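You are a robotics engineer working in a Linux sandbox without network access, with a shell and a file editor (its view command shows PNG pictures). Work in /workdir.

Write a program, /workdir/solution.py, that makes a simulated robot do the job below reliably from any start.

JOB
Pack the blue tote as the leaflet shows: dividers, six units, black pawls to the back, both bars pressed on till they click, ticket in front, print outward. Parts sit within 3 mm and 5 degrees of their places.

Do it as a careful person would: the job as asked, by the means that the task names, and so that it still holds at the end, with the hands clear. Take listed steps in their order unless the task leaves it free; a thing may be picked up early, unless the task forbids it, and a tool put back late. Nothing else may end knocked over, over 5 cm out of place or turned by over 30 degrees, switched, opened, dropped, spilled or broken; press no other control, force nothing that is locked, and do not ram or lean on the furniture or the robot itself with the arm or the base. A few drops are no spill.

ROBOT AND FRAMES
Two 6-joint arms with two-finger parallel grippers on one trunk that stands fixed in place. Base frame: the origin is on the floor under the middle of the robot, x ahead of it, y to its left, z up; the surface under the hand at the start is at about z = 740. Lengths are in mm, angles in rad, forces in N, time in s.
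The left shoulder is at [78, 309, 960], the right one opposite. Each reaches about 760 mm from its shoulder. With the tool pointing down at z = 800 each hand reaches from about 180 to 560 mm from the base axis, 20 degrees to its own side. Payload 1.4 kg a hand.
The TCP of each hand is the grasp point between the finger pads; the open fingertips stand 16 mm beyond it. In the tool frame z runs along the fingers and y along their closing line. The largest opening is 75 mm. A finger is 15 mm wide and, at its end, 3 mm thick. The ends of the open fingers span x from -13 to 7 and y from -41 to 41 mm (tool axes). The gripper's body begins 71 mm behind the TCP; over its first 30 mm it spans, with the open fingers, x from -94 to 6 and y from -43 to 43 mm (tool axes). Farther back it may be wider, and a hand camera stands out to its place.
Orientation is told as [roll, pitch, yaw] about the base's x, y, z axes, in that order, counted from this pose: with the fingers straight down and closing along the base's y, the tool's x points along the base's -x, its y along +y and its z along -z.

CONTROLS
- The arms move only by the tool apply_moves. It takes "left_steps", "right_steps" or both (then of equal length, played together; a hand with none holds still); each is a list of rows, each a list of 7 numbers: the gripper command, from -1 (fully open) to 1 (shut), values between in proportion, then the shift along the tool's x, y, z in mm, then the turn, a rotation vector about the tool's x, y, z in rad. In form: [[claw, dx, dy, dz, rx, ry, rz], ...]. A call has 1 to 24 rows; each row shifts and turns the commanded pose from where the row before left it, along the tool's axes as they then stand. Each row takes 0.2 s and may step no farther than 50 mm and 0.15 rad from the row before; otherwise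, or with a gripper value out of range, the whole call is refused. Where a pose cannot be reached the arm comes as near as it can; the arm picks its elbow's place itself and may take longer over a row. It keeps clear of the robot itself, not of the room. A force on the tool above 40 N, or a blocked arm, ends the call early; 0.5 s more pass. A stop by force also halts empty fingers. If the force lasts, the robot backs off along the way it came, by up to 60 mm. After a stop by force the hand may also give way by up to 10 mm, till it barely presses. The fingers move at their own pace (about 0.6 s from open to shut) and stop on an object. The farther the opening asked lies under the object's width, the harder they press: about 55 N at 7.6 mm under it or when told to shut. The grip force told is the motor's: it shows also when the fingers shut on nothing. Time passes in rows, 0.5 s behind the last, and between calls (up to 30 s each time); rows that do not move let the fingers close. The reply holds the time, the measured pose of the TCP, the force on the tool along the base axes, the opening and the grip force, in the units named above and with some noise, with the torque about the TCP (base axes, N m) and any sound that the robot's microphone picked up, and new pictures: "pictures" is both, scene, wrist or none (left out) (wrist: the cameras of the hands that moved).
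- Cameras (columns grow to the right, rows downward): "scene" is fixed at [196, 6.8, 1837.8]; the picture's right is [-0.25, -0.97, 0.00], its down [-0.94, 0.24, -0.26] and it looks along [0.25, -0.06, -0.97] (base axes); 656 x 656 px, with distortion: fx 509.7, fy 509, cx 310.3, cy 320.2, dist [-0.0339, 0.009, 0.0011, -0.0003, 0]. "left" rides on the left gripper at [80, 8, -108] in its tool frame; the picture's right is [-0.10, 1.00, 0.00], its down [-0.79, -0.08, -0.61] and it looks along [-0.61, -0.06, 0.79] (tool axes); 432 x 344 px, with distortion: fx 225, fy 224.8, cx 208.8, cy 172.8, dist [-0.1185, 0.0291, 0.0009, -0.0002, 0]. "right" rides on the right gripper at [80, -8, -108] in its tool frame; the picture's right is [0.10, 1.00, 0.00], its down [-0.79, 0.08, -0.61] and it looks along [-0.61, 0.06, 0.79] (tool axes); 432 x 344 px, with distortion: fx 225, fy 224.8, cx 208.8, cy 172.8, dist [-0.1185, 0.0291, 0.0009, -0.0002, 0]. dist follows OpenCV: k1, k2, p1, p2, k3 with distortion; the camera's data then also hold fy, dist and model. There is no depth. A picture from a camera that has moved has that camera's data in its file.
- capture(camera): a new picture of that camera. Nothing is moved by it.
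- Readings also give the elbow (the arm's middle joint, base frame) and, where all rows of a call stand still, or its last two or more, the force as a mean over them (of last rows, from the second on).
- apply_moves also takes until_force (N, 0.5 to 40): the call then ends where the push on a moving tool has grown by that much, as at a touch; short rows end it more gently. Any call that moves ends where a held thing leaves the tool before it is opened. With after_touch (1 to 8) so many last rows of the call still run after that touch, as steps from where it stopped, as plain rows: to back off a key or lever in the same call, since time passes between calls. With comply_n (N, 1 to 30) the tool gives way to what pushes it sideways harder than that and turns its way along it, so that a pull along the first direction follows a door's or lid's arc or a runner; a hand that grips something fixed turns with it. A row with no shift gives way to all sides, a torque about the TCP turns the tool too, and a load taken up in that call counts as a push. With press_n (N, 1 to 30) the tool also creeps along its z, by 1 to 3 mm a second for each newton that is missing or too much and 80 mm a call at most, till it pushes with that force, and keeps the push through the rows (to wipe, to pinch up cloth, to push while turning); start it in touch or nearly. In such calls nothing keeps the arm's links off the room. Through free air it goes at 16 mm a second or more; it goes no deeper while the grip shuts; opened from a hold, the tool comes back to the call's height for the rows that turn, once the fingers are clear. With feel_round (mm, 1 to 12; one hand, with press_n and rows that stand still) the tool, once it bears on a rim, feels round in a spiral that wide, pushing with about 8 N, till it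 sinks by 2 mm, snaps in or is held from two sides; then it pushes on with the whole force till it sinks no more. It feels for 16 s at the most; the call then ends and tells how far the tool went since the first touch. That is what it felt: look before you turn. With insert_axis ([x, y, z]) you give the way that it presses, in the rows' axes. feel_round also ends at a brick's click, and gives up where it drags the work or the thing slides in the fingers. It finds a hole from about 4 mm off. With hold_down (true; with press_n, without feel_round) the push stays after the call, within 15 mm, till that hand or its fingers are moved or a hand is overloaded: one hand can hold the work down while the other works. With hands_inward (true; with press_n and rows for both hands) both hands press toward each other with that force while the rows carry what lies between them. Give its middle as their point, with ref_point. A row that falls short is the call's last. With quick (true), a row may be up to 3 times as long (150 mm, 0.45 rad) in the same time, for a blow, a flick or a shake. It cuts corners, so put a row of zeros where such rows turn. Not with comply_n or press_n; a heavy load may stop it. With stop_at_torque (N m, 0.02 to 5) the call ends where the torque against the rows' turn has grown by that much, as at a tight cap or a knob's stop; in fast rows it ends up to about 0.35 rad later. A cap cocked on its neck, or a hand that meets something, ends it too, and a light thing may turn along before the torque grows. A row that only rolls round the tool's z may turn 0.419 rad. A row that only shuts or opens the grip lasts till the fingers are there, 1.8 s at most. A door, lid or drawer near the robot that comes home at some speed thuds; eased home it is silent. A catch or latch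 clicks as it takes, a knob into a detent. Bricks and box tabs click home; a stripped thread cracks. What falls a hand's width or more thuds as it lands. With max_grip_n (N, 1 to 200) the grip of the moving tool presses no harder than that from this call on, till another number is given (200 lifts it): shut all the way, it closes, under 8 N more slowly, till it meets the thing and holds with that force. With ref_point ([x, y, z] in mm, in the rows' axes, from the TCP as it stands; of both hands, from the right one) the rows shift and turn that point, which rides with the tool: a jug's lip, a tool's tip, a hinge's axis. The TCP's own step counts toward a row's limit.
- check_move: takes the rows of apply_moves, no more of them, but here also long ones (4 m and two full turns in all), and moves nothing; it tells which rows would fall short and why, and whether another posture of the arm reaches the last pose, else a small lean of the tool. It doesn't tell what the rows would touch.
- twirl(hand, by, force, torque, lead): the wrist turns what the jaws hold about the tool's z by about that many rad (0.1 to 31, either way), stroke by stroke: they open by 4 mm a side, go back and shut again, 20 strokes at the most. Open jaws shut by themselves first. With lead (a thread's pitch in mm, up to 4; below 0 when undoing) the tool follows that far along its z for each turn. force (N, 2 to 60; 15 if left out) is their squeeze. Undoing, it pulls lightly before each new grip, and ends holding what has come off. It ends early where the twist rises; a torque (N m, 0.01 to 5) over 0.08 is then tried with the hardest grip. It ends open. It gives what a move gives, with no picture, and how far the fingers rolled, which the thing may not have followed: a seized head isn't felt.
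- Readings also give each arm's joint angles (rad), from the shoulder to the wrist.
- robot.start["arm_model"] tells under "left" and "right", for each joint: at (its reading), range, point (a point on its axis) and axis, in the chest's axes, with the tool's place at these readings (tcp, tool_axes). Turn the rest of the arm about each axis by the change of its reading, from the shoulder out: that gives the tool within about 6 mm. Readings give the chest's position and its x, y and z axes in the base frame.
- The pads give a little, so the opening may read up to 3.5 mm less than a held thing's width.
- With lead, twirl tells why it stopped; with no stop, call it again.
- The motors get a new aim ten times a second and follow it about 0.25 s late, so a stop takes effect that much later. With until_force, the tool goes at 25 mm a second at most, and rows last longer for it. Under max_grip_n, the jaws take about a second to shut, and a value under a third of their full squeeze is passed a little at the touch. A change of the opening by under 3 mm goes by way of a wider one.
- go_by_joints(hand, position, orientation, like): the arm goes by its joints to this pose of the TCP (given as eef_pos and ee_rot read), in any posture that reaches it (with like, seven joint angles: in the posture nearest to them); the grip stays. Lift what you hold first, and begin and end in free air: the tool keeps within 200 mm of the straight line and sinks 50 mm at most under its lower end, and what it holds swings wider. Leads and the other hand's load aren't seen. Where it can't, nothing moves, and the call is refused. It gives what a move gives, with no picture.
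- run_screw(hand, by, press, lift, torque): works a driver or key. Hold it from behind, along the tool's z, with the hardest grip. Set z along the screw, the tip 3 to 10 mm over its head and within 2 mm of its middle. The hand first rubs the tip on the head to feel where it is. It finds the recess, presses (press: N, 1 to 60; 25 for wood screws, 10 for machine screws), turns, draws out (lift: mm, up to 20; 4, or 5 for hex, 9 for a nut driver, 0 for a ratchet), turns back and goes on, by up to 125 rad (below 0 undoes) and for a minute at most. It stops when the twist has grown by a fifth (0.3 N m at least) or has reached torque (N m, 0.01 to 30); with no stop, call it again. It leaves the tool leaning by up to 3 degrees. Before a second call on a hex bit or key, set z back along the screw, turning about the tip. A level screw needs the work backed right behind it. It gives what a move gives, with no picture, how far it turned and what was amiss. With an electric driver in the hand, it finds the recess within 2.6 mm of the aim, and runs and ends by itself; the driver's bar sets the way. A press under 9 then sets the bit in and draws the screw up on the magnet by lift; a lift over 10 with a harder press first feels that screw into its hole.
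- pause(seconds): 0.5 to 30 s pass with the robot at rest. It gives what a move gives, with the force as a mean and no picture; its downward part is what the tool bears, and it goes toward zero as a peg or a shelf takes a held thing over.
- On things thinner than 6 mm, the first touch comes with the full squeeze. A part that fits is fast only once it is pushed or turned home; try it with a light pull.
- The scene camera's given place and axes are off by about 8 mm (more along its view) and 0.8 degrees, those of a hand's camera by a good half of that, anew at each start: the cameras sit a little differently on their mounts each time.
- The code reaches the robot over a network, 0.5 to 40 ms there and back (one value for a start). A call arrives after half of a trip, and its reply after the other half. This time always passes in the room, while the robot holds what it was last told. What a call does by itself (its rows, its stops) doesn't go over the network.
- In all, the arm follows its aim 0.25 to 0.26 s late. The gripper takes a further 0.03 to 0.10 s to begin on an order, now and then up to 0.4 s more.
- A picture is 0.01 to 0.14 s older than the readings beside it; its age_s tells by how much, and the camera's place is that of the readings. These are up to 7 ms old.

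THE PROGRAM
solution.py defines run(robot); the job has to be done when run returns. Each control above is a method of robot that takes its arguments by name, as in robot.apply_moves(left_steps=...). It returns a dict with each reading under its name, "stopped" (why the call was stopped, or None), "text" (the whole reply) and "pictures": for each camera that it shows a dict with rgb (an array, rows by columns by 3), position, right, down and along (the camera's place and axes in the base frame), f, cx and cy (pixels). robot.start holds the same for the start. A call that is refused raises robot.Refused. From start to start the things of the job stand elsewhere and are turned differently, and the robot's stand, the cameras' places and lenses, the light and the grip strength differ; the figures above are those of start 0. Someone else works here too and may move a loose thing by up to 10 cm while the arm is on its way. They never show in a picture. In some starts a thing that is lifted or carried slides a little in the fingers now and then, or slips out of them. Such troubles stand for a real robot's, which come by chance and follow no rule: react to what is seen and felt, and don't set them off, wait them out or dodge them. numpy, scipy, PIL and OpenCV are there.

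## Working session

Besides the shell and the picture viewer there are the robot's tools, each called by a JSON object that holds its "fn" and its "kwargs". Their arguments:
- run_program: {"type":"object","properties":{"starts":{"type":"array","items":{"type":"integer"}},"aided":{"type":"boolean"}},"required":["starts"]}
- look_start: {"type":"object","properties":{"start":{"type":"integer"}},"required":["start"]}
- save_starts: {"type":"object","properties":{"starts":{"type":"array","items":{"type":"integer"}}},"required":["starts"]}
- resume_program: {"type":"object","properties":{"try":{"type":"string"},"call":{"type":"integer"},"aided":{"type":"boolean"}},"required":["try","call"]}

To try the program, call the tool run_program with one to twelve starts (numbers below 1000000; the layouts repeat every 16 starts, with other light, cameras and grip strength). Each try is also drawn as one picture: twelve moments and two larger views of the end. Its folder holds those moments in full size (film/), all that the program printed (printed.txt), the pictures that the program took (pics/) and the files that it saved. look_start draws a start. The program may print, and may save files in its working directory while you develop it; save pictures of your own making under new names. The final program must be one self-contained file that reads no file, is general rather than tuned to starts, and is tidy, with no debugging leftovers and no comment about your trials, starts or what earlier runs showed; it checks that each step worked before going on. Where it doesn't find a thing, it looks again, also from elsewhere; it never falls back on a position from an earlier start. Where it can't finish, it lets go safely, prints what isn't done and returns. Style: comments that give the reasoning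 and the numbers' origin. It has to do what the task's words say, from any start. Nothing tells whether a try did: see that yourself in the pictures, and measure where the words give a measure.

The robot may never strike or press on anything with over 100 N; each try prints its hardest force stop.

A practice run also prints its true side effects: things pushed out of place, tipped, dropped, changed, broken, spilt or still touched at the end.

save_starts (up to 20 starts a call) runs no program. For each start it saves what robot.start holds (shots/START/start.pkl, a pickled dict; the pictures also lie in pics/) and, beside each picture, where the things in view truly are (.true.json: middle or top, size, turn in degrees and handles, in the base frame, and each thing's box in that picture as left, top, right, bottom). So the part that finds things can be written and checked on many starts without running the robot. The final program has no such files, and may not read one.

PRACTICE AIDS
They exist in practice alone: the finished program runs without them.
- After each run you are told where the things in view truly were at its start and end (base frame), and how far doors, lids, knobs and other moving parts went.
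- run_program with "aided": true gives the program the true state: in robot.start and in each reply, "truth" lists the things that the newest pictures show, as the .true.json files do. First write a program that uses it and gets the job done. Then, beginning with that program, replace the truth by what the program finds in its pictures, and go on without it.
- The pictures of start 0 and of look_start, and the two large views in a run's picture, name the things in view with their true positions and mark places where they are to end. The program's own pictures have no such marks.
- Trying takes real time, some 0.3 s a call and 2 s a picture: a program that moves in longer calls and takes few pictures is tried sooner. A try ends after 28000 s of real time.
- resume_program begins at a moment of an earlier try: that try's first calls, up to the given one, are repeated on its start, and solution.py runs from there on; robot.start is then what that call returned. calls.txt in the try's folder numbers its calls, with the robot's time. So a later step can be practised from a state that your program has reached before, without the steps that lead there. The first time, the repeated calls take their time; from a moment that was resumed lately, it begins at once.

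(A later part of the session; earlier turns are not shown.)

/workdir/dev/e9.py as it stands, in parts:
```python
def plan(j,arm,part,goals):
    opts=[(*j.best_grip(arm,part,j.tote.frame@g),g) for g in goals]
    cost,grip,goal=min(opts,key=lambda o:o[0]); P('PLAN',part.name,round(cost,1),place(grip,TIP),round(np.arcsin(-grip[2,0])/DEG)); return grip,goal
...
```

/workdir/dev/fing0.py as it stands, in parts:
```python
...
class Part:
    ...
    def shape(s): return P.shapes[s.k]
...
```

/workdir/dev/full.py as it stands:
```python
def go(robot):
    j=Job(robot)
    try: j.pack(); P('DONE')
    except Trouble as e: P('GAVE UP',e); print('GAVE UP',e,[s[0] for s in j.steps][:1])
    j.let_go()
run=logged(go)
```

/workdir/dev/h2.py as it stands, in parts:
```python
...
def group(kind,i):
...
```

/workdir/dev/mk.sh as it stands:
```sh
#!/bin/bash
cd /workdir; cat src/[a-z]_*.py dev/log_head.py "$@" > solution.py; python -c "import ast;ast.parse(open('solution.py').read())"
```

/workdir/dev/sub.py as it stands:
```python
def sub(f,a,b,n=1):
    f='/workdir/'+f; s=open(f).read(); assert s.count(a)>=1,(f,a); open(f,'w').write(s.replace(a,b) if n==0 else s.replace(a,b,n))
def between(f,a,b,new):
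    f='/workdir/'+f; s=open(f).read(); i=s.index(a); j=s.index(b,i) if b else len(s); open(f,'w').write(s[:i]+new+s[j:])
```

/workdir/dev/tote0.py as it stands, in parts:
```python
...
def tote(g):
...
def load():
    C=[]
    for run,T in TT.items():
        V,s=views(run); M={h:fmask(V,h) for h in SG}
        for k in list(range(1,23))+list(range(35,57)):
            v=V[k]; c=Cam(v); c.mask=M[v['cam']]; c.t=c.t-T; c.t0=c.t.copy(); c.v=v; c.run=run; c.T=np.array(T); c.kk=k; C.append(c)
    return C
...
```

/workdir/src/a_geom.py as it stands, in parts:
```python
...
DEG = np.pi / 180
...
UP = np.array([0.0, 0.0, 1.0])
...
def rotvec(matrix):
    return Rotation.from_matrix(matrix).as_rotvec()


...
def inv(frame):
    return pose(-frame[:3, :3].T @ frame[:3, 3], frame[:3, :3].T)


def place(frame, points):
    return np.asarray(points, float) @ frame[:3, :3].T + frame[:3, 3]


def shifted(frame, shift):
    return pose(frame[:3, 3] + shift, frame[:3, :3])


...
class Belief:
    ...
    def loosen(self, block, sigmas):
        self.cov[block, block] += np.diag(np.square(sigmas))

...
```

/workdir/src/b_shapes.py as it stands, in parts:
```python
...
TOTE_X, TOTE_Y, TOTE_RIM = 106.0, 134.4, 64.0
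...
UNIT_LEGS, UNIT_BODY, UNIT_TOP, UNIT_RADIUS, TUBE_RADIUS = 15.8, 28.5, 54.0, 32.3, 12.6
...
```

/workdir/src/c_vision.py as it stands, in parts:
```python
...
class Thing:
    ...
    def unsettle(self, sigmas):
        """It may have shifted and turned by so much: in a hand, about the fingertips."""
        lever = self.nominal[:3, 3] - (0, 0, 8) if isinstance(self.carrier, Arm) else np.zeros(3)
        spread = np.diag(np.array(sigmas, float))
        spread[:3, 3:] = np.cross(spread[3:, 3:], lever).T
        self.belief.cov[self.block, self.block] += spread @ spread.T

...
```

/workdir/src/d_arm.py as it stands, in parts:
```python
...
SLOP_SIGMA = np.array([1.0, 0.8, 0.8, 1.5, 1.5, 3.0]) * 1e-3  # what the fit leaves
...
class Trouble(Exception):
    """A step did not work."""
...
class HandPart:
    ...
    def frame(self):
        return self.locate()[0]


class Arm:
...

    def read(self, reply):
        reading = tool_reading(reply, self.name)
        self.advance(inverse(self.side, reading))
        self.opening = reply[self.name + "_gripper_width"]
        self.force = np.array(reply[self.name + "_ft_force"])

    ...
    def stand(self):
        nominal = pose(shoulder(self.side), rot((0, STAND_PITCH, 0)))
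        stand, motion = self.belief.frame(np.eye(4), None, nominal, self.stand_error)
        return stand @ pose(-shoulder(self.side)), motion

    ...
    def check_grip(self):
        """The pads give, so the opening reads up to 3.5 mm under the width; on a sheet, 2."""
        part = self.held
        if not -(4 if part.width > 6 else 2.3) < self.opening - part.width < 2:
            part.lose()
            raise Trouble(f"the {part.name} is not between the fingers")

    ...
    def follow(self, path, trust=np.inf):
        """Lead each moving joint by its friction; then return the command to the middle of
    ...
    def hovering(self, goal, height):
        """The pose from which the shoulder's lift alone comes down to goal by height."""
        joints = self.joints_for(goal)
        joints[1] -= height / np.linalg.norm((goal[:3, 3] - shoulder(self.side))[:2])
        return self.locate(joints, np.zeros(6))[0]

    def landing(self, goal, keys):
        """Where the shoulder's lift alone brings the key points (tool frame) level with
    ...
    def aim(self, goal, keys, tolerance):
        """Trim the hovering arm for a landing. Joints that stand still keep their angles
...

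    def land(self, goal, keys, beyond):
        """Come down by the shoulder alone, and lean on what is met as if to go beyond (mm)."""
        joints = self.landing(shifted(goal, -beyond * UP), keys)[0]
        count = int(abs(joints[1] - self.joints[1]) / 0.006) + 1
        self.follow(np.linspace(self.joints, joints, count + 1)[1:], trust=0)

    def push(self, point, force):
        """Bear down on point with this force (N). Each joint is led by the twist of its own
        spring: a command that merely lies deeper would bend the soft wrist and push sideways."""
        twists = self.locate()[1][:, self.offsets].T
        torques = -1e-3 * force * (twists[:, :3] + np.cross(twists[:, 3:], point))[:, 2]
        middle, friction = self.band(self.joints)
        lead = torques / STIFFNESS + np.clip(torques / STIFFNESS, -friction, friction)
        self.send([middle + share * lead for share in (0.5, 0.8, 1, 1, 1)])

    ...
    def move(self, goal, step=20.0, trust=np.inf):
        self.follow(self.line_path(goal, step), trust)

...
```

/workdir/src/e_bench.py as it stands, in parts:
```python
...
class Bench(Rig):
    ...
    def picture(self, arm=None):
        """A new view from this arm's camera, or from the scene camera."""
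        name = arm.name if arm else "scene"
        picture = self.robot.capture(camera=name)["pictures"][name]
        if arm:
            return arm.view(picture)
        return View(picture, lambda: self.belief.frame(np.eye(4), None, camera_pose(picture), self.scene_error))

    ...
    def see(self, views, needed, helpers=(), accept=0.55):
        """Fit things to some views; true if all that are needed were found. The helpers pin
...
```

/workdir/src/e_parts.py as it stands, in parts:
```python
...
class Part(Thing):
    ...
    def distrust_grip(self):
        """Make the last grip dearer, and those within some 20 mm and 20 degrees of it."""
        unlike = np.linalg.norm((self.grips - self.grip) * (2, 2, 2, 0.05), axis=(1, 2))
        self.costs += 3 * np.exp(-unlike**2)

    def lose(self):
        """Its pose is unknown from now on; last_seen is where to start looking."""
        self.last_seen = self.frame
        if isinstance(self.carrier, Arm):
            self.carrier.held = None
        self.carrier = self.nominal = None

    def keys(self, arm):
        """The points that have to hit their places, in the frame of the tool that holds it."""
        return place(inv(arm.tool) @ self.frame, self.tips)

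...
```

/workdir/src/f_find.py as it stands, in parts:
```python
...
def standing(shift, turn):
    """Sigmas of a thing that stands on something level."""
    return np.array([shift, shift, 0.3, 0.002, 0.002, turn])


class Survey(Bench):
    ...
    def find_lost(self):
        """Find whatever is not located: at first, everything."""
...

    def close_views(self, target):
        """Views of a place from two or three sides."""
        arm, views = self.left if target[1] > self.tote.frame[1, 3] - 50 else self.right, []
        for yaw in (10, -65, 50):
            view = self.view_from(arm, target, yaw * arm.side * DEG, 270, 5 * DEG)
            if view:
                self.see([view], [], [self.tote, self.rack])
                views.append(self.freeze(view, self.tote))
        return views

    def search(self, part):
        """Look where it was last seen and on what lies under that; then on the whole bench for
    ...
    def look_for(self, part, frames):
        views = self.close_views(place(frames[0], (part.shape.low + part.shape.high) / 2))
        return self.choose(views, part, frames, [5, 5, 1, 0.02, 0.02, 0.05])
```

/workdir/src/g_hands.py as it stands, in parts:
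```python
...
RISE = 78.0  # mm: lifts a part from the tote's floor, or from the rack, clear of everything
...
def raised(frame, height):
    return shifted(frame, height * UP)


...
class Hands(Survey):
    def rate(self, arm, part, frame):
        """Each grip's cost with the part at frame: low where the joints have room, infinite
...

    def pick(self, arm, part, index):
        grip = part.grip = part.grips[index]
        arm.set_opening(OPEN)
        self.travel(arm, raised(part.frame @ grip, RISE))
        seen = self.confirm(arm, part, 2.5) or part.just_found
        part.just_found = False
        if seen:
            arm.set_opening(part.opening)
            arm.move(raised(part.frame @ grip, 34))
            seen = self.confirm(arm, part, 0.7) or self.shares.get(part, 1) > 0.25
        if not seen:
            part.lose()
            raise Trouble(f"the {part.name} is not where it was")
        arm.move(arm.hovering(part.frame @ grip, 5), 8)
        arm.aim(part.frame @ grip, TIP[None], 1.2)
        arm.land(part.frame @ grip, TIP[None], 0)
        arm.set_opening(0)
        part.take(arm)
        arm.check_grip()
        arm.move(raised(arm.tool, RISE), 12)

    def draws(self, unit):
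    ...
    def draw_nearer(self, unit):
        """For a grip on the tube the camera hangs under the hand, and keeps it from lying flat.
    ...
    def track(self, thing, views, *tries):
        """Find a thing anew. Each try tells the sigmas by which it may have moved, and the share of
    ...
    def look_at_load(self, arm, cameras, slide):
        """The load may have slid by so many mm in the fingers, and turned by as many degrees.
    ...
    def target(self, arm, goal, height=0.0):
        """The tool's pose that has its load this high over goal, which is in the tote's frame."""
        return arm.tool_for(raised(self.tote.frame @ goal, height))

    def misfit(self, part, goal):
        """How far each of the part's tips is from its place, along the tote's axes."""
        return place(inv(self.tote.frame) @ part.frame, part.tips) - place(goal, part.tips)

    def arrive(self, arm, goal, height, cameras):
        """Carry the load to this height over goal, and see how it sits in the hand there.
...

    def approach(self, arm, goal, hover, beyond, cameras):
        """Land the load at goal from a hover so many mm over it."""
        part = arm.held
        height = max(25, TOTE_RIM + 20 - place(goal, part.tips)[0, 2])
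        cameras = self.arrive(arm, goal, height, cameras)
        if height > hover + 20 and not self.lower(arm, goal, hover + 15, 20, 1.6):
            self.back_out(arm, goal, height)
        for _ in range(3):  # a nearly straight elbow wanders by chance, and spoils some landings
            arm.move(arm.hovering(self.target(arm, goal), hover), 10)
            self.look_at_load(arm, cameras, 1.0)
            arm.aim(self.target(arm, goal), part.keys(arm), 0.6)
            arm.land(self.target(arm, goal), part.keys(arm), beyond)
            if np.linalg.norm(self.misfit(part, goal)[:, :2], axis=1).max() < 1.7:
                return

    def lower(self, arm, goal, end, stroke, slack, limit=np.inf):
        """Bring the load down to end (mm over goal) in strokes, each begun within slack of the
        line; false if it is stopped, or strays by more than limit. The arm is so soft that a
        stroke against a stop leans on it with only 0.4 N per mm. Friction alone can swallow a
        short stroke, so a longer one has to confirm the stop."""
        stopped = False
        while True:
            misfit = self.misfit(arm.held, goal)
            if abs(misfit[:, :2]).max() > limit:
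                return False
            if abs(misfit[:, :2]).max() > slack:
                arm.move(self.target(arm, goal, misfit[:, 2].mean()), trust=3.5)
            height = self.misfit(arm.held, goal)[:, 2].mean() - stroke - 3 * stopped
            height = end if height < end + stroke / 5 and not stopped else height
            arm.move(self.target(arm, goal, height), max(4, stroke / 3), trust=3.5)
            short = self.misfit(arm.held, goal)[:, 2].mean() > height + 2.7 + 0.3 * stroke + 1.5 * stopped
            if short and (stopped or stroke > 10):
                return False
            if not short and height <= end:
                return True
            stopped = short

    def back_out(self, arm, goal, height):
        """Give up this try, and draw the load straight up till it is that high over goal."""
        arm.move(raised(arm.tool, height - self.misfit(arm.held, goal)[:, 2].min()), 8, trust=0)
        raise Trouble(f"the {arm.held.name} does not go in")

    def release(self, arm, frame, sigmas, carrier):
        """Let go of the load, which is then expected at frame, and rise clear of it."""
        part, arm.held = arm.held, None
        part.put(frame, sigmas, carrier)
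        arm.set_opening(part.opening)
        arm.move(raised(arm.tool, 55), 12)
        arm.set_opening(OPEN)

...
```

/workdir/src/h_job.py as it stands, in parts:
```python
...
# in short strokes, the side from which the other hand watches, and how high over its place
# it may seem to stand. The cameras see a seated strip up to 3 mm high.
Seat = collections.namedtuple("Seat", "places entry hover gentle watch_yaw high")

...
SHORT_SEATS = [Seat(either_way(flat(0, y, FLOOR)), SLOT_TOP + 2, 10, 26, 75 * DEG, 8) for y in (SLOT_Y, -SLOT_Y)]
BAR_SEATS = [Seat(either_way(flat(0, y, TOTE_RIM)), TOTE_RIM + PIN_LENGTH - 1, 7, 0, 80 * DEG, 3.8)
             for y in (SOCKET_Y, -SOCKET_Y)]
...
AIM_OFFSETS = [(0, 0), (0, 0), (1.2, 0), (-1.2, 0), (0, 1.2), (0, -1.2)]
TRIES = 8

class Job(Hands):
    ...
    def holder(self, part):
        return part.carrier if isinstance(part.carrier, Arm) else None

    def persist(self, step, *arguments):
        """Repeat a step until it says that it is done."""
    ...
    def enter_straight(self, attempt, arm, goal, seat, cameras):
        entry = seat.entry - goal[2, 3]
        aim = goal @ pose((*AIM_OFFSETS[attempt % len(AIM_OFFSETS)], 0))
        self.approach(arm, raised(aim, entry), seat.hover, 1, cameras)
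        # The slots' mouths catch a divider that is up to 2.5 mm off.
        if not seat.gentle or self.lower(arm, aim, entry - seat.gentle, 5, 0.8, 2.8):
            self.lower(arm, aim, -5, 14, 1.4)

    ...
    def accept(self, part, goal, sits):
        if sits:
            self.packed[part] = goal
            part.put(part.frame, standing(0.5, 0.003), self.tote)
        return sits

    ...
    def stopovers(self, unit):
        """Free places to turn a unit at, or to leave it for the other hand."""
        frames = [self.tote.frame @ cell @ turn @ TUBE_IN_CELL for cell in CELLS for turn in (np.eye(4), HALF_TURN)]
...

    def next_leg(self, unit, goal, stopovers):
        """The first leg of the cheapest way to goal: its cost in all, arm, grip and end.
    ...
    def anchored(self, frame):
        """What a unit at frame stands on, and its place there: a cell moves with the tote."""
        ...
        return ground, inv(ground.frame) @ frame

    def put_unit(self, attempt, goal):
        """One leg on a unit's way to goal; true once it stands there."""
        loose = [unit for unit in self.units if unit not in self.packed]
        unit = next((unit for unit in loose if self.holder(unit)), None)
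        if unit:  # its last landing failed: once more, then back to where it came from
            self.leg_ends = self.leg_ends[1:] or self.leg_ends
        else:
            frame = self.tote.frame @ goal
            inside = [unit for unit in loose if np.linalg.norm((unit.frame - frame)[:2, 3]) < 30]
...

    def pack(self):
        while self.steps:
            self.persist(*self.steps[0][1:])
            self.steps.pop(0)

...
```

```bash
cd /workdir/dev; cat > ed.py <<'E'
from sub import *
f='src/d_arm.py'
sub(f,'''    def read(self, reply):''','''    def distrust_joints(self):
        """Let the next picture alone tell where the camera is: the readings are good to a
        millimetre, and would spoil a measurement that is good to a third of one."""
        self.belief.loosen(self.slop, 3 * SLOP_SIGMA)

    def read(self, reply):''')
f='src/f_find.py'
sub(f,'''    def close_views(self, target):
        """Views of a place from two or three sides."""''','''    def close_views(self, target, helpers):
        """Views of a place from two or three sides, each pinned down by the tote and the helpers."""''')
sub(f,'''                self.see([view], [], [self.tote, self.rack])
''','''                arm.distrust_joints()
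                self.see([view], [], [self.tote, *helpers])
''')
sub(f,'''(part.shape.low + part.shape.high) / 2))
''','''(part.shape.low + part.shape.high) / 2), [self.rack])
''')
f='src/g_hands.py'
sub(f,'''    def pick(self, arm, part, index):''','''    def pick(self, arm, part, index, rise=RISE):''')
sub(f,'''        arm.check_grip()
        arm.move(raised(arm.tool, RISE), 12)
''','''        arm.check_grip()
        arm.move(raised(arm.tool, rise), 12)
''')
between(f,'    def approach(self','    def lower(self','''    def approach(self, arm, goal, hover, cameras):
        """Bring the load to just over its hover. Gives the cameras to go on with."""
        height = max(25, TOTE_RIM + 20 - place(goal, arm.held.tips)[0, 2])
        cameras = self.arrive(arm, goal, height, cameras)
        if height > hover + 20 and not self.lower(arm, goal, hover + 15, 20, 1.6):
            self.back_out(arm, goal, height)
        return cameras

    def set_down(self, arm, goal, hover, beyond, slack, cameras):
        """Land the load within slack of goal from a hover so many mm over it. Friction spoils some
        landings by chance, most of all on a nearly straight elbow."""
        part = arm.held
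        for _ in range(3):
            arm.move(arm.hovering(self.target(arm, goal), hover), 10)
            if cameras:
                self.look_at_load(arm, cameras, 1.0)
            arm.aim(self.target(arm, goal), part.keys(arm), 0.6)
            arm.land(self.target(arm, goal), part.keys(arm), beyond)
            if np.linalg.norm(self.misfit(part, goal)[:, :2], axis=1).max() < slack:
                return

''')
f='src/h_job.py'
sub(f,'''        self.approach(arm, raised(aim, entry), seat.hover, 1, cameras)
''','''        cameras = self.approach(arm, raised(aim, entry), seat.hover, cameras)
        self.set_down(arm, raised(aim, entry), seat.hover, 1, 1.7, cameras)
''')
between(f,'    def put_unit(self','    def pack(self','''    def plan_unit(self, loose, frame):
        """The unit that goes best to frame, with the cost, arm, grip and end of its first leg."""
        loose = [unit for unit in loose if np.linalg.norm((unit.frame - frame)[:2, 3]) < 30] or loose
        plans = [(unit, *self.next_leg(unit, frame, [])) for unit in loose]
        if min(plan[1] for plan in plans) > 6.5:
            unit = min(loose, key=lambda unit: np.linalg.norm(unit.frame[:2, 3] - (300, frame[1, 3])))
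            plans.append((unit, *self.next_leg(unit, frame, self.stopovers(unit))))
        return min(plans, key=lambda plan: plan[1])

    def put_unit(self, attempt, goal):
        """One leg on a unit's way to goal; true once it stands there."""
        loose = [unit for unit in self.units if unit not in self.packed]
        unit, nudge = next((unit for unit in loose if self.holder(unit)), None), False
        if unit:  # its last landing failed: once more, then back to where it came from
            self.leg_ends = self.leg_ends[1:] or self.leg_ends
        else:
            unit, cost, arm, grip, end = self.plan_unit(loose, self.tote.frame @ goal)
            # A rate over 1.9 means a hand that leans by 55 degrees on an all but straight arm.
            awkward = min(self.rate(hand, unit, unit.frame).min() for hand in self.arms.values()) > 1.9
            if awkward and self.anchored(unit.frame)[0] is not self.tote and self.draw_nearer(unit):
                return False
            if cost == np.inf:
                raise Trouble("no grip takes a unit to its cell")
            self.leg_ends = [self.anchored(frame) for frame in (end, end, unit.frame)]
            # A unit is seen better standing than in the hand, so a small correction goes by feel.
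            nudge = abs(self.misfit(unit, inv(self.tote.frame) @ end)).max() < 6
            self.pick(arm, unit, grip, 5 if nudge else RISE)
        arm, (ground, spot) = self.holder(unit), self.leg_ends[0]
        end = inv(self.tote.frame) @ ground.frame @ spot
        self.set_down(arm, end, 5, 3.5, 1.2, [] if nudge else self.approach(arm, end, 5, [arm]))
        if self.misfit(unit, end)[:, 2].max() > 7:
            unit.distrust_grip()
            self.back_out(arm, end, RISE)
        self.release(arm, self.tote.frame @ end, standing(2.5, 0.03), ground)
        view = self.picture(arm)
        arm.distrust_joints()
        if not self.see([view], [unit], [self.tote]):
            unit.lose()
            self.find_lost()
        return self.accept(unit, goal, self.unit_sits(unit, goal, 0.5 if attempt < TRIES - 3 else 0.75))

    def unit_sits(self, unit, goal, share):
        """Whether it is within this share of the 3 mm and 5 degrees that the task allows; the
        rest is left for the camera's error."""
        error = inv(self.tote.frame @ goal) @ unit.frame
        return max(np.linalg.norm(error[:2, 3]) / 3, np.linalg.norm(rotvec(error[:3, :3])) / (5 * DEG)) < share

    def inspect_units(self, attempt):
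        """The hands have worked close beside them, so look at all once more before the bars go on."""
        for unit in self.units:
            unit.unsettle(standing(1.5, 0.02))
        views = self.close_views(place(self.tote.frame, (0, 0, UNIT_BODY)), self.units)
        for unit in self.units:
            goal = self.packed[unit]
            seen = self.track(unit, views, (standing(0.5, 0.01), 0.5), (standing(5, 0.1), 0.5))
            if seen and not self.unit_sits(unit, goal, 0.7):
                del self.packed[unit]
                self.persist(self.put_unit, goal)
        return True

''')
sub(f,'TRIES = 8','TRIES = 10')
E
python ed.py; cd ..; dev/mk.sh dev/full.py
```

```text
(no output)
```

```bash
cd /workdir/runs; awk -F'[][ ]' '$2>=448 && $2<=560' 034_start74/log.txt | grep -v "see#.*tote:0\.[0-9]* doubt" | grep -v "see#" | cut -c1-150
```

```text
[449 785s]   move right by [ 0.  0. 78.] err [-2.2 -0.1 -3.5] r[-0.1  0.5  0.1] F [-0.7  0.4 -1. ] 
[449 785s]   width 17.0
[457 806s]   load True [ -0.1  89.5 101.9] r[ 0.   0.3 -0.2] inhand [-1.2 -0.  -0.9 -0.   0.5  0. ]
[458 809s]   move right by [  0.7   0.6 -22.5] err [-1.3 -0.4 -1.5] r[-0.4  0.3  0.2] F [ 2.1  2.5 -0.6] 
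[460 809s]   load True [-0.  89.8 78.3] r[-0.1  0.3  0.2] inhand [-1.3 -0.  -1.1 -0.   0.7  0. ]
[462 814s]   aim True in 2: 0.8 -> [ 0.6  0.2  0.3  0.6  0.4 -0.3  0.2 -0.4 -0. ]
[463 815s]   land 1 err [-0.6 -0.3 -1.3 -0.6 -0.6  0.7] F [-0.9 -2.5 -0.8] 
[464 818s]   move right by [  0.4   0.4 -14.3] err [ 1.4 -0.1  7.1] r[-0.  -0.5 -0.4] F [-0.4  2.3  1.4] 
[464 818s]   lowered False -5 [ 1.6 -1.5  3.8  1.6  0.3  1.7] F [-0.4  2.3  1.4]
[466 818s]   load True [ 2.  88.7 67.4] r[-0.1 -0.3 -0.4] inhand [-1.2 -0.  -1.   0.   0.8  0. ]
[467 821s]   move right by [ 0.   0.  31.3] err [-0.1  0.2 -1.6] r[-0.3  0.3  0. ] F [-0.6 -3.6 -1.1] 
[467 821s] TROUBLE the bar does not go in
[473 828s]   load True [-1.  90.  92.2] r[-0.2  0.5  0.5] inhand [-1.  -0.  -0.7 -0.   0.7  0. ]
[474 831s]   move right by [  1.6   0.7 -13. ] err [-0.9  0.3 -3.1] r[-0.2  0.2  0. ] F [-2.2 -4.9 -0.6] 
[476 831s]   load True [ 0.1 90.5 77.2] r[ 0.2 -0.1  0.1] inhand [-1.7 -0.  -0.6  0.   0.6  0.1]
[480 837s]   aim True in 4: 0.9 -> [-0.4  0.1 -0.  -0.4  0.3  0.  -0.   0.  -0. ]
[481 838s]   land 1 err [0.4 0.9 2.5 0.4 0.7 2. ] F [-0.8  0.3 -0.5] 
[482 841s]   move right by [ -0.4  -0.6 -16.1] err [ 0.2 -0.4  6.6] r[ 0.3 -0.4  0. ] F [-2.8 -5.7  0. ] 
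[482 841s]   lowered False -5 [ 0.4 -0.1  2.8  0.4 -0.3  1.2] F [-2.8 -5.7  0. ]
[484 841s]   load True [ 0.5 89.2 67.2] r[ 0.3 -0.5 -0. ] inhand [-1.4 -0.  -0.8  0.   0.5  0.1]
[485 844s]   move right by [ 0.   0.  31.8] err [-1.6 -1.3 -3. ] r[-0.4  0.3  0.1] F [-1.2  0.2 -1.5] 
[485 844s] TROUBLE the bar does not go in
[491 852s]   load True [  0.5  91.8 103.2] r[0.5 0.  0.2] inhand [-1.1 -0.1 -0.4  0.   0.7  0.1]
[492 856s]   move right by [  1.5  -1.3 -23.5] err [-0.3 -0.6 -0.5] r[-0.2  0.1 -0.3] F [ 0.  -1.3 -0.3] 
[494 856s]   load True [ 1.4 89.  78.7] r[ 0.2 -0.1 -0.1] inhand [-0.8 -0.1 -0.2  0.1  0.8  0.1]
[496 859s]   aim True in 2: 1.4 -> [ 0.3 -0.5  0.1  0.3 -0.1 -0.1  0.  -0.1 -0.1]
[497 860s]   land 1 err [-0.3  0.7  0.5 -0.3  0.2  1. ] F [ 2.8  4.3 -0.3] 
[498 863s]   move right by [  0.3  -0.3 -14.9] err [ 1.4 -0.4  6.9] r[ 0.1 -0.8 -0.4] F [-1.9 -2.1  1. ] 
[498 863s]   lowered False -5 [ 1.7 -1.7  4.3  1.7  0.1  1.3] F [-1.9 -2.1  1. ]
[500 863s]   load True [ 1.6 88.4 67.3] r[ 0.1 -0.7 -0.4] inhand [-0.4 -0.1 -0.4  0.1  0.9  0.1]
[501 866s]   move right by [ 0.   0.  32.1] err [-1.7 -1.7 -4.4] r[-0.4  0.3  0.1] F [ 1.8  3.8 -1.5] 
[501 866s] TROUBLE the bar does not go in
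[505 870s]   load True [ 1.  86.3 95.1] r[-0.4 -0.6 -0.4] inhand [-1.7 -0.1 -0.1  0.1  0.7  0.1]
[506 873s]   move right by [ -1.3   3.4 -14.7] err [-0.4 -1.5 -4. ] r[-0.2  0.3  0. ] F [-1.5 -2.3 -0.6] 
[508 873s]   load True [-0.1 89.  76.7] r[ 0.3  0.1 -0. ] inhand [-2.1 -0.1  0.   0.1  0.9  0.1]
[511 878s]   aim True in 3: 0.8 -> [-0.3  0.4  0.1 -0.3  0.4 -0.1 -0.  -0.1  0. ]
[512 880s]   land 1 err [0.9 0.6 3.6 0.9 0.4 3.4] F [-3.2 -5.7  0.1] 
[513 882s]   move right by [ -0.9  -0.3 -13.9] err [2.2 0.5 4.3] r[ 0.3 -0.6 -0.3] F [ 0.  -0.3  1.4] 
[514 883s]   move right by [-2.2 -0.5  0.7] err [ 1.9  0.3 -0.1] r[ 0.4 -0.7 -0.4] F [4.6 6.3 0.1] 
[515 885s]   move right by [-1.9 -0.3 -8.4] err [2.1 0.9 7.7] r[ 0.4 -0.7 -0.3] F [-2.7 -3.4 -0.5] 
[515 885s]   lowered False -5 [2.4 0.2 4.8 2.4 1.3 2.1] F [-2.7 -3.4 -0.5]
[517 885s]   load True [ 0.8 90.3 68.6] r[ 0.4 -0.7 -0.3] inhand [-2.4 -0.1 -0.2  0.1  1.   0.1]
[518 888s]   move right by [ 0.   0.  30.9] err [-0.8 -1.4 -0.2] r[-0.2  0.1 -0. ] F [-2.2 -4.2 -0.6] 
[518 888s] TROUBLE the bar does not go in
[524 895s]   load True [-2.3 89.7 94.6] r[-0.5  1.   0.1] inhand [-1.7 -0.1 -1.2  0.   1.5  0.1]
[525 899s]   move right by [  2.8   1.7 -15.9] err [-0.6 -1.  -1.4] r[-0.4  0.2 -0.1] F [ 1.6  3.8 -0.5] 
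[527 899s]   load True [ 0.4 89.7 77.8] r[ 0.  -0.3  0. ] inhand [-1.7 -0.1 -0.5  0.1  1.1  0.1]
[528 901s]   aim True in 1: 1.5 -> [ 0.5  0.2  0.1  0.5  0.3 -0.1 -0.2 -0.1 -0. ]
[529 902s]   land 1 err [-0.3 -1.2  1.1 -0.3 -0.8  0.6] F [2.3 3.9 0.3] 
[530 905s]   move right by [  0.4   1.  -14.7] err [ 0.9 -1.   7.9] r[-0.2 -0.5  0. ] F [-2.2 -4.   0.3] 
[530 905s]   lowered False -5 [ 1.1 -0.9  4.5  1.1 -1.1  2.4] F [-2.2 -4.   0.3]
[532 905s]   load True [ 1.5 89.5 67.8] r[-0.2 -0.7 -0. ] inhand [-1.4 -0.1 -0.1  0.   1.   0.1]
[533 908s]   move right by [ 0.   0.  31.6] err [-1.4 -1.4 -1.2] r[-0.3  0.2 -0. ] F [-1.5 -1.8 -0.6] 
[533 908s] TROUBLE the bar does not go in
[537 912s]   load True [-0.5 87.6 97.3] r[-0.6 -0.2 -0.1] inhand [-1.  -0.1  0.2  0.1  1.2  0.1]
[538 916s]   move right by [  1.3   1.2 -17.4] err [-1.8  0.6 -0.1] r[0.1 0.3 0.3] F [ 1.3  3.2 -0.8] 
[540 916s]   load True [-1.4 90.6 79.9] r[ 0.6 -0.2  0.3] inhand [-0.8 -0.2  0.2  0.1  1.1  0.1]
[543 921s]   aim True in 3: 2.3 -> [ 0.2 -0.2 -0.1  0.2 -0.2  0.1 -0.1  0.1  0. ]
[544 922s]   land 1 err [0.9 1.1 4.7 0.9 1.1 3.4] F [0.3 1.4 0.1] 
[545 924s]   move right by [ -0.8  -0.9 -13.6] err [1.3 0.2 3.2] r[ 0.2 -0.4 -0.2] F [-0.4 -1.   0.2] 
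[546 926s]   move right by [-1.3 -0.2  0.4] err [ 1.   0.3 -0.1] r[ 0.2 -0.3 -0.1] F [ 1.   2.6 -1.1] 
[547 928s]   move right by [-1.  -0.3 -7.6] err [1.2 0.7 7.1] r[ 0.4 -0.4 -0.2] F [-0.7 -1.3  0.5] 
[547 928s]   lowered False -5 [1.4 0.3 3.5 1.4 1.  1.8] F [-0.7 -1.3  0.5]
[549 928s]   load True [ 0.9 88.5 66.5] r[ 0.3 -0.1 -0.2] inhand [-0.5 -0.2  0.2  0.1  1.4  0.1]
[551 932s]   move right by [ 0.  0. 55.] err [1.6 0.3 5.9] r[ 0.7 -0.5 -0.1] F [-0.6 -3.5 -0.2] 
[554 934s] INSERTED True
[554 934s] TRUTH bar [554.0, 155.0, 806.0] -90.0 0 [795.0, 817.0] tote ([554.0, 66.0], -90.0) | est [ 0.1 89.1 65.9] r[-0.   0.2  0.1]
```

```bash
cd /workdir/runs; cat > /tmp/f.py <<'E'
import re,glob,numpy as np,pickle
np.set_printoptions(precision=1,suppress=True,linewidth=170)
for f in sorted(glob.glob('029*/log.txt')+glob.glob('03[1234]*/log.txt')):
    T=open(f).read().split('\n'); L=None; name=None; last=None
    for a in T:
        m=re.search(r'PICK (\w+) (\w+)',a)
        if m: name=m.group(2)
        m=re.search(r'\[(\d+) \d+s\]   load \w+ \[(.*?)\] r\[(.*?)\]',a)
        if m: last=m
        if 'does not go in' in a and 'TROUBLE' in a and name!='unit':
            L=L or [x for x in pickle.load(open(f.replace('.txt','.pkl'),'rb')) if x[0]!='note']
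            n=int(last.group(1)); p=np.array(last.group(2).split(),float); tr=L[n][2]['truth']; c=np.array([t for t in tr if 'tote' in t['name']][0]['centre'])-(0,0,32)
            C=[t for t in tr if name in t['name']]
            t=min(C,key=lambda t:np.linalg.norm((np.array(t['centre'])-c-p)[:2])) if C else None
            print(f[:11],n,name,p,last.group(3),'true',t and (np.array(t['centre'])-c)[:2],t and np.array(t['foot_top_z'])-740,t and t['tilt'])
E
python /tmp/f.py
```

```text
029_start40 170 short [ 3.1 45.8 42.5]  0.3 -0.8 -0.2 true [ 3. 45.] [39. 90.] 0
029_start40 198 short [ 1.1 44.1  6.5] -0.3 -0.9  0.  true [ 2. 45.] [ 4. 54.] 0
029_start40 230 short [ 2.2 45.5 42.4]  0.3 -0.8 -0.2 true [ 3. 46.] [40. 91.] 0
029_start40 294 short [  1.1 -44.9   8. ]  0.2 -1.2  0.  true [  0. -45.] [ 4. 56.] 1
029_start42 447 bar [ 0.6 88.5 73. ] -0.6 -1.  -0.3 true [ 0. 89.] [60. 87.] 1
029_start44 80 long [1.  0.8 8.1] -0.4  0.  90.1 true [1. 1.] [ 6. 57.] 0
029_start45 134 short [ 1.4 43.6  7.3] -0.4 -0.6  0.  true [-1. 44.] [ 4. 54.] 0
029_start47 78 long [ 1.6  3.1 39.5]  0.7 -0.8 90.3 true [1. 2.] [37. 90.] 1
029_start47 153 short [ 3.  45.4 42.3]  0.4 -0.5 -0.1 true [ 2. 45.] [40. 91.] 0
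029_start49 125 short [ 1.1 44.9  7. ]  0.3 -0.7 -0.1 true [ 0. 45.] [ 4. 56.] 1
029_start50 147 short [ 3.5 45.2 41.9]  0.3 -0.8 -0.2 true [ 3. 45.] [39. 91.] 1
031_start55 111 short [ 3.8 47.9 62.6]  0.9 -0.6 -0.1 true [ 3. 49.] [ 59. 112.] 1
032_start56 154 short [ -3.  -45.1  41.3] 0.  0.2 0.  true [ -3. -45.] [38. 90.] 1
032_start56 439 bar [ 0.8 89.1 68.9]  0.1 -1.  -0.1 true [ 1. 89.] [57. 82.] 1
032_start63 168 short [ -0.1 -43.8  27. ]  0.4  2.4 -0.1 true [  0. -45.] [18. 80.] 3
032_start64 153 short [  2.8 -44.1  50.3]  0.3 -0.6 -0.1 true [  3. -44.] [47. 99.] 1
033_start66 166 short [  2.3 -43.8  42.8]  0.3  0.2 -0.  true [  3. -44.] [40. 91.] 1
033_start66 198 short [  1.  -44.1  10.4]  0.2 -1.1 -0.  true [  0. -44.] [ 4. 61.] 2
033_start66 216 short [  4.6 -43.   61.4]  0.4 -0.1  0.1 true [  5. -43.] [ 59. 110.] 1
033_start71 473 bar [ 3.1 92.6 74.4]  0.7 -0.2  0.  true [ 3. 92.] [64. 86.] 1
033_start71 489 bar [ 4.  93.5 75.3]  1.  -0.9  0.1 true [ 6. 94.] [64. 88.] 1
033_start71 510 bar [ 3.9 91.8 74.2]  0.6 -0.5  0.  true [ 5. 92.] [64. 86.] 0
034_start74 466 bar [ 2.  88.7 67.4] -0.1 -0.3 -0.4 true [ 0. 89.] [54. 80.] 1
034_start74 484 bar [ 0.5 89.2 67.2]  0.3 -0.5 -0.  true [ 0. 89.] [54. 79.] 1
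034_start74 500 bar [ 1.6 88.4 67.3]  0.1 -0.7 -0.4 true [ 0. 89.] [54. 82.] 1
034_start74 517 bar [ 0.8 90.3 68.6]  0.4 -0.7 -0.3 true [ 0. 89.] [54. 82.] 1
034_start74 532 bar [ 1.5 89.5 67.8] -0.2 -0.7 -0.  true [ 0. 89.] [54. 81.] 1
034_start90 120 short [-3.3 45.6 41.8]  0.1 -0.2  0.3 true [-3. 45.] [40. 90.] 0
```

```bash
cd /workdir/runs; awk -F'[][ ]' '$2>=452 && $2<=535' 033_start71/log.txt | grep -v "see#" | cut -c1-150
```

```text
[453 785s]   move right by [  3.9   0.2 -26.9] err [-0.1 -0.2 -0. ] r[0.1 0.1 0.1] F [-0.4  0.7 -1.1] 
[453 785s]   aim True in 0: 0.2 -> [ 0.1  0.2 -0.  -0.1 -0.  -0.1]
[454 786s]   land 0 err [ 0.3 -0.5  0.4] F [ 0.3 -0.5  0.7] 
[456 790s]   move right by [ 0.  0. 78.] err [-2.   0.2 -2.6] r[ 0.   0.5 -0. ] F [ 0.3  0.  -0.6] 
[456 790s]   width 16.6
[464 808s]   load True [-2.  89.2 96. ] r[-0.4  0.3  0.4] inhand [-1.5 -0.1 -1.  -0.1 -0.3 -0.1]
[465 813s]   move right by [  2.8   1.  -16.4] err [-1.2 -0.1 -0.9] r[-0.4  0.4  0.2] F [ 0.3  0.1 -1.2] 
[467 813s]   load True [-0.9 90.2 78.1] r[-0.  -0.2  0.2] inhand [-1.4 -0.1 -1.6 -0.1 -0.4 -0.1]
[469 817s]   aim True in 2: 1.7 -> [ 0.3 -0.4 -0.   0.3 -0.2  0.   0.   0.1 -0. ]
[470 819s]   land 1 err [0.4 1.1 4.9 0.4 0.8 3.3] F [-1.4 -1.2 -1.5] 
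[471 821s]   move right by [ -0.3  -0.8 -13.9] err [ 2.1  2.3 10.4] r[ 0.7 -0.8  0. ] F [1.  0.  2.8] 
[471 821s]   lowered False -5 [ 2.4  2.7 11.2  2.4  2.6  8.3] F [1.  0.  2.8]
[473 821s]   load True [ 3.1 92.6 74.4] r[ 0.7 -0.2  0. ] inhand [-2.  -0.1 -1.1 -0.1  0.3 -0.1]
[474 825s]   move right by [ 0.  0. 24.] err [-0.2  0.1 -0.2] r[-0.  0. -0.] F [ 2.   1.6 -0.2] 
[474 825s] TROUBLE the bar does not go in
[480 832s]   load True [-3.8 88.  92. ] r[-0.2  0.7  0.1] inhand [-0.8 -0.1 -3.  -0.1  0.4 -0.1]
[481 836s]   move right by [  4.5   2.1 -12.6] err [-0.1  0.4  1.1] r[0.1 0.1 0.2] F [ 1.8  1.9 -0.6] 
[483 836s]   load True [ 0.7 91.2 79.9] r[ 0.4 -0.6  0.2] inhand [-0.4 -0.2 -3.  -0.1  0.2 -0.1]
[485 841s]   aim True in 2: 1.2 -> [ 0.2 -0.1 -0.   0.2  0.2  0.  -0.   0.1 -0.1]
[486 842s]   land 1 err [0.2 1.  5.3 0.2 0.6 4. ] F [0.7 0.7 0.1] 
[487 844s]   move right by [ -0.   -0.6 -13.9] err [ 2.2  3.4 11.6] r[ 1.  -1.   0.1] F [ 0.3 -0.1  0.7] 
[487 844s]   lowered False -5 [ 2.6  4.2 13.5  2.6  3.7  9.7] F [ 0.3 -0.1  0.7]
[489 844s]   load True [ 4.  93.5 75.3] r[ 1.  -0.9  0.1] inhand [-0.9 -0.2 -1.9 -0.1  0.3 -0.1]
[490 849s]   move right by [ 0.   0.  24.4] err [-0.5 -0.4 -0. ] r[-0.   0.1 -0. ] F [ 0.8 -0.3 -0.5] 
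[490 849s] TROUBLE the bar does not go in
[496 856s]   load True [-0.2 88.  95.4] r[-0.5  0.3  0.1] inhand [-0.7 -0.2 -2.  -0.1  0.3 -0.1]
[497 860s]   move right by [  2.1   2.  -15.9] err [ 0.4  0.5 -0.2] r[ 0.1  0.1 -0.2] F [ 0.   1.4 -0.4] 
[499 860s]   load True [ 2.6 91.  78.7] r[ 0.5 -0.3 -0.2] inhand [-0.8 -0.2 -1.9 -0.1  0.3 -0.1]
[506 871s]   aim False in 7: 1.4 -> [ 0.3  0.7  0.1  0.3  0.3 -0.1  0.1 -0.1  0.1]
[507 872s]   land 1 err [ 0.7 -0.6  3.6  0.7 -0.2  3.5] F [ 0.9  0.  -0.3] 
[508 874s]   move right by [ -0.7   0.4 -14. ] err [ 2.5  2.2 11.7] r[ 0.7 -0.7 -0. ] F [-0.2  1.5  2.1] 
[508 874s]   lowered False -5 [ 2.8  2.5 12.   2.8  2.6  9.1] F [-0.2  1.5  2.1]
[510 874s]   load True [ 3.9 91.8 74.2] r[ 0.6 -0.5  0. ] inhand [-0.7 -0.2 -1.7 -0.1  0.6 -0.1]
[511 878s]   move right by [ 0.   0.  24.7] err [-0.6 -0.3 -0.5] r[-0.  0. -0.] F [-2.9 -3.6 -1.9] 
[511 878s] TROUBLE the bar does not go in
[517 884s]   load True [-0.1 87.3 93.5] r[-0.5  0.5 -0. ] inhand [-1.5 -0.2 -1.  -0.1  0.9 -0.1]
[518 887s]   move right by [ -0.4   2.7 -14.1] err [1.3 1.1 5.6] r[ 0.5 -0.2 -0.1] F [1.6 0.9 0.3] 
[520 887s]   load True [ 1.1 91.8 84.9] r[ 0.9 -0.7  0. ] inhand [-1.8 -0.3 -0.8 -0.1  0.8 -0.1]
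[521 890s]   aim True in 1: 0.7 -> [ 0.2  0.6  0.1  0.2  0.2 -0.1  0.  -0.1  0.1]
[522 892s]   land 1 err [-0.2 -0.7 -0.1 -0.2 -0.6  0.6] F [-1.  -1.8 -0.6] 
[523 894s]   move right by [  0.1   0.6 -14.3] err [1.4 0.1 6.8] r[-0.2 -0.4 -0.2] F [1.3 1.  2.2] 
[523 894s]   lowered False -5 [ 1.6 -0.3  2.8  1.6  0.3  1.1] F [1.3 1.  2.2]
[525 894s]   load True [ 0.2 89.  65.5] r[-0.4 -0.3 -0.1] inhand [-1.7 -0.3 -0.9 -0.1  0.8 -0.1]
[527 898s]   move right by [ 0.  0. 55.] err [2.1 2.3 5.2] r[ 0.7 -0.6  0. ] F [2.  1.3 0.2] 
[530 899s] INSERTED True
[530 899s] TRUTH bar [553.0, 105.0, 806.0] -90.0 0 [795.0, 817.0] tote ([553.0, 16.0], -90.0) | est [ 0.  89.2 65.9] r[-0.1  0.1  0. ]
```

```bash
cd /workdir/dev; cat > ed.py <<'E'
from sub import *
f='src/d_arm.py'
between(f,'    def land(self','    def push(self','''    def land(self, goal, keys, beyond):
        """Come down by the shoulder alone, and lean on what is met as if to go beyond (mm).
        Its friction may hold it back by up to 6 mm; then it is aimed that much lower."""
        for _ in range(2):
            joints = self.landing(shifted(goal, -beyond * UP), keys)[0]
            count = int(abs(joints[1] - self.joints[1]) / 0.006) + 1
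            self.follow(np.linspace(self.joints, joints, count + 1)[1:], trust=0)
            short = (place(self.tool, keys) - place(goal, keys))[:, 2].mean()
            if not 2 < short < 6:
                return
            beyond += short

''')
f='src/h_job.py'
sub(f,'''# it may seem to stand. The cameras see a seated strip up to 3 mm high.
''','''# it may seem to stand. The cameras see a seated strip up to 3 mm high; a bar with a pin
# beside its socket stands 10 mm high.
''')
sub(f,'80 * DEG, 3.8)','80 * DEG, 6.5)')
E
python ed.py; cd ..; dev/mk.sh dev/full.py
```

```text
(no output)
```

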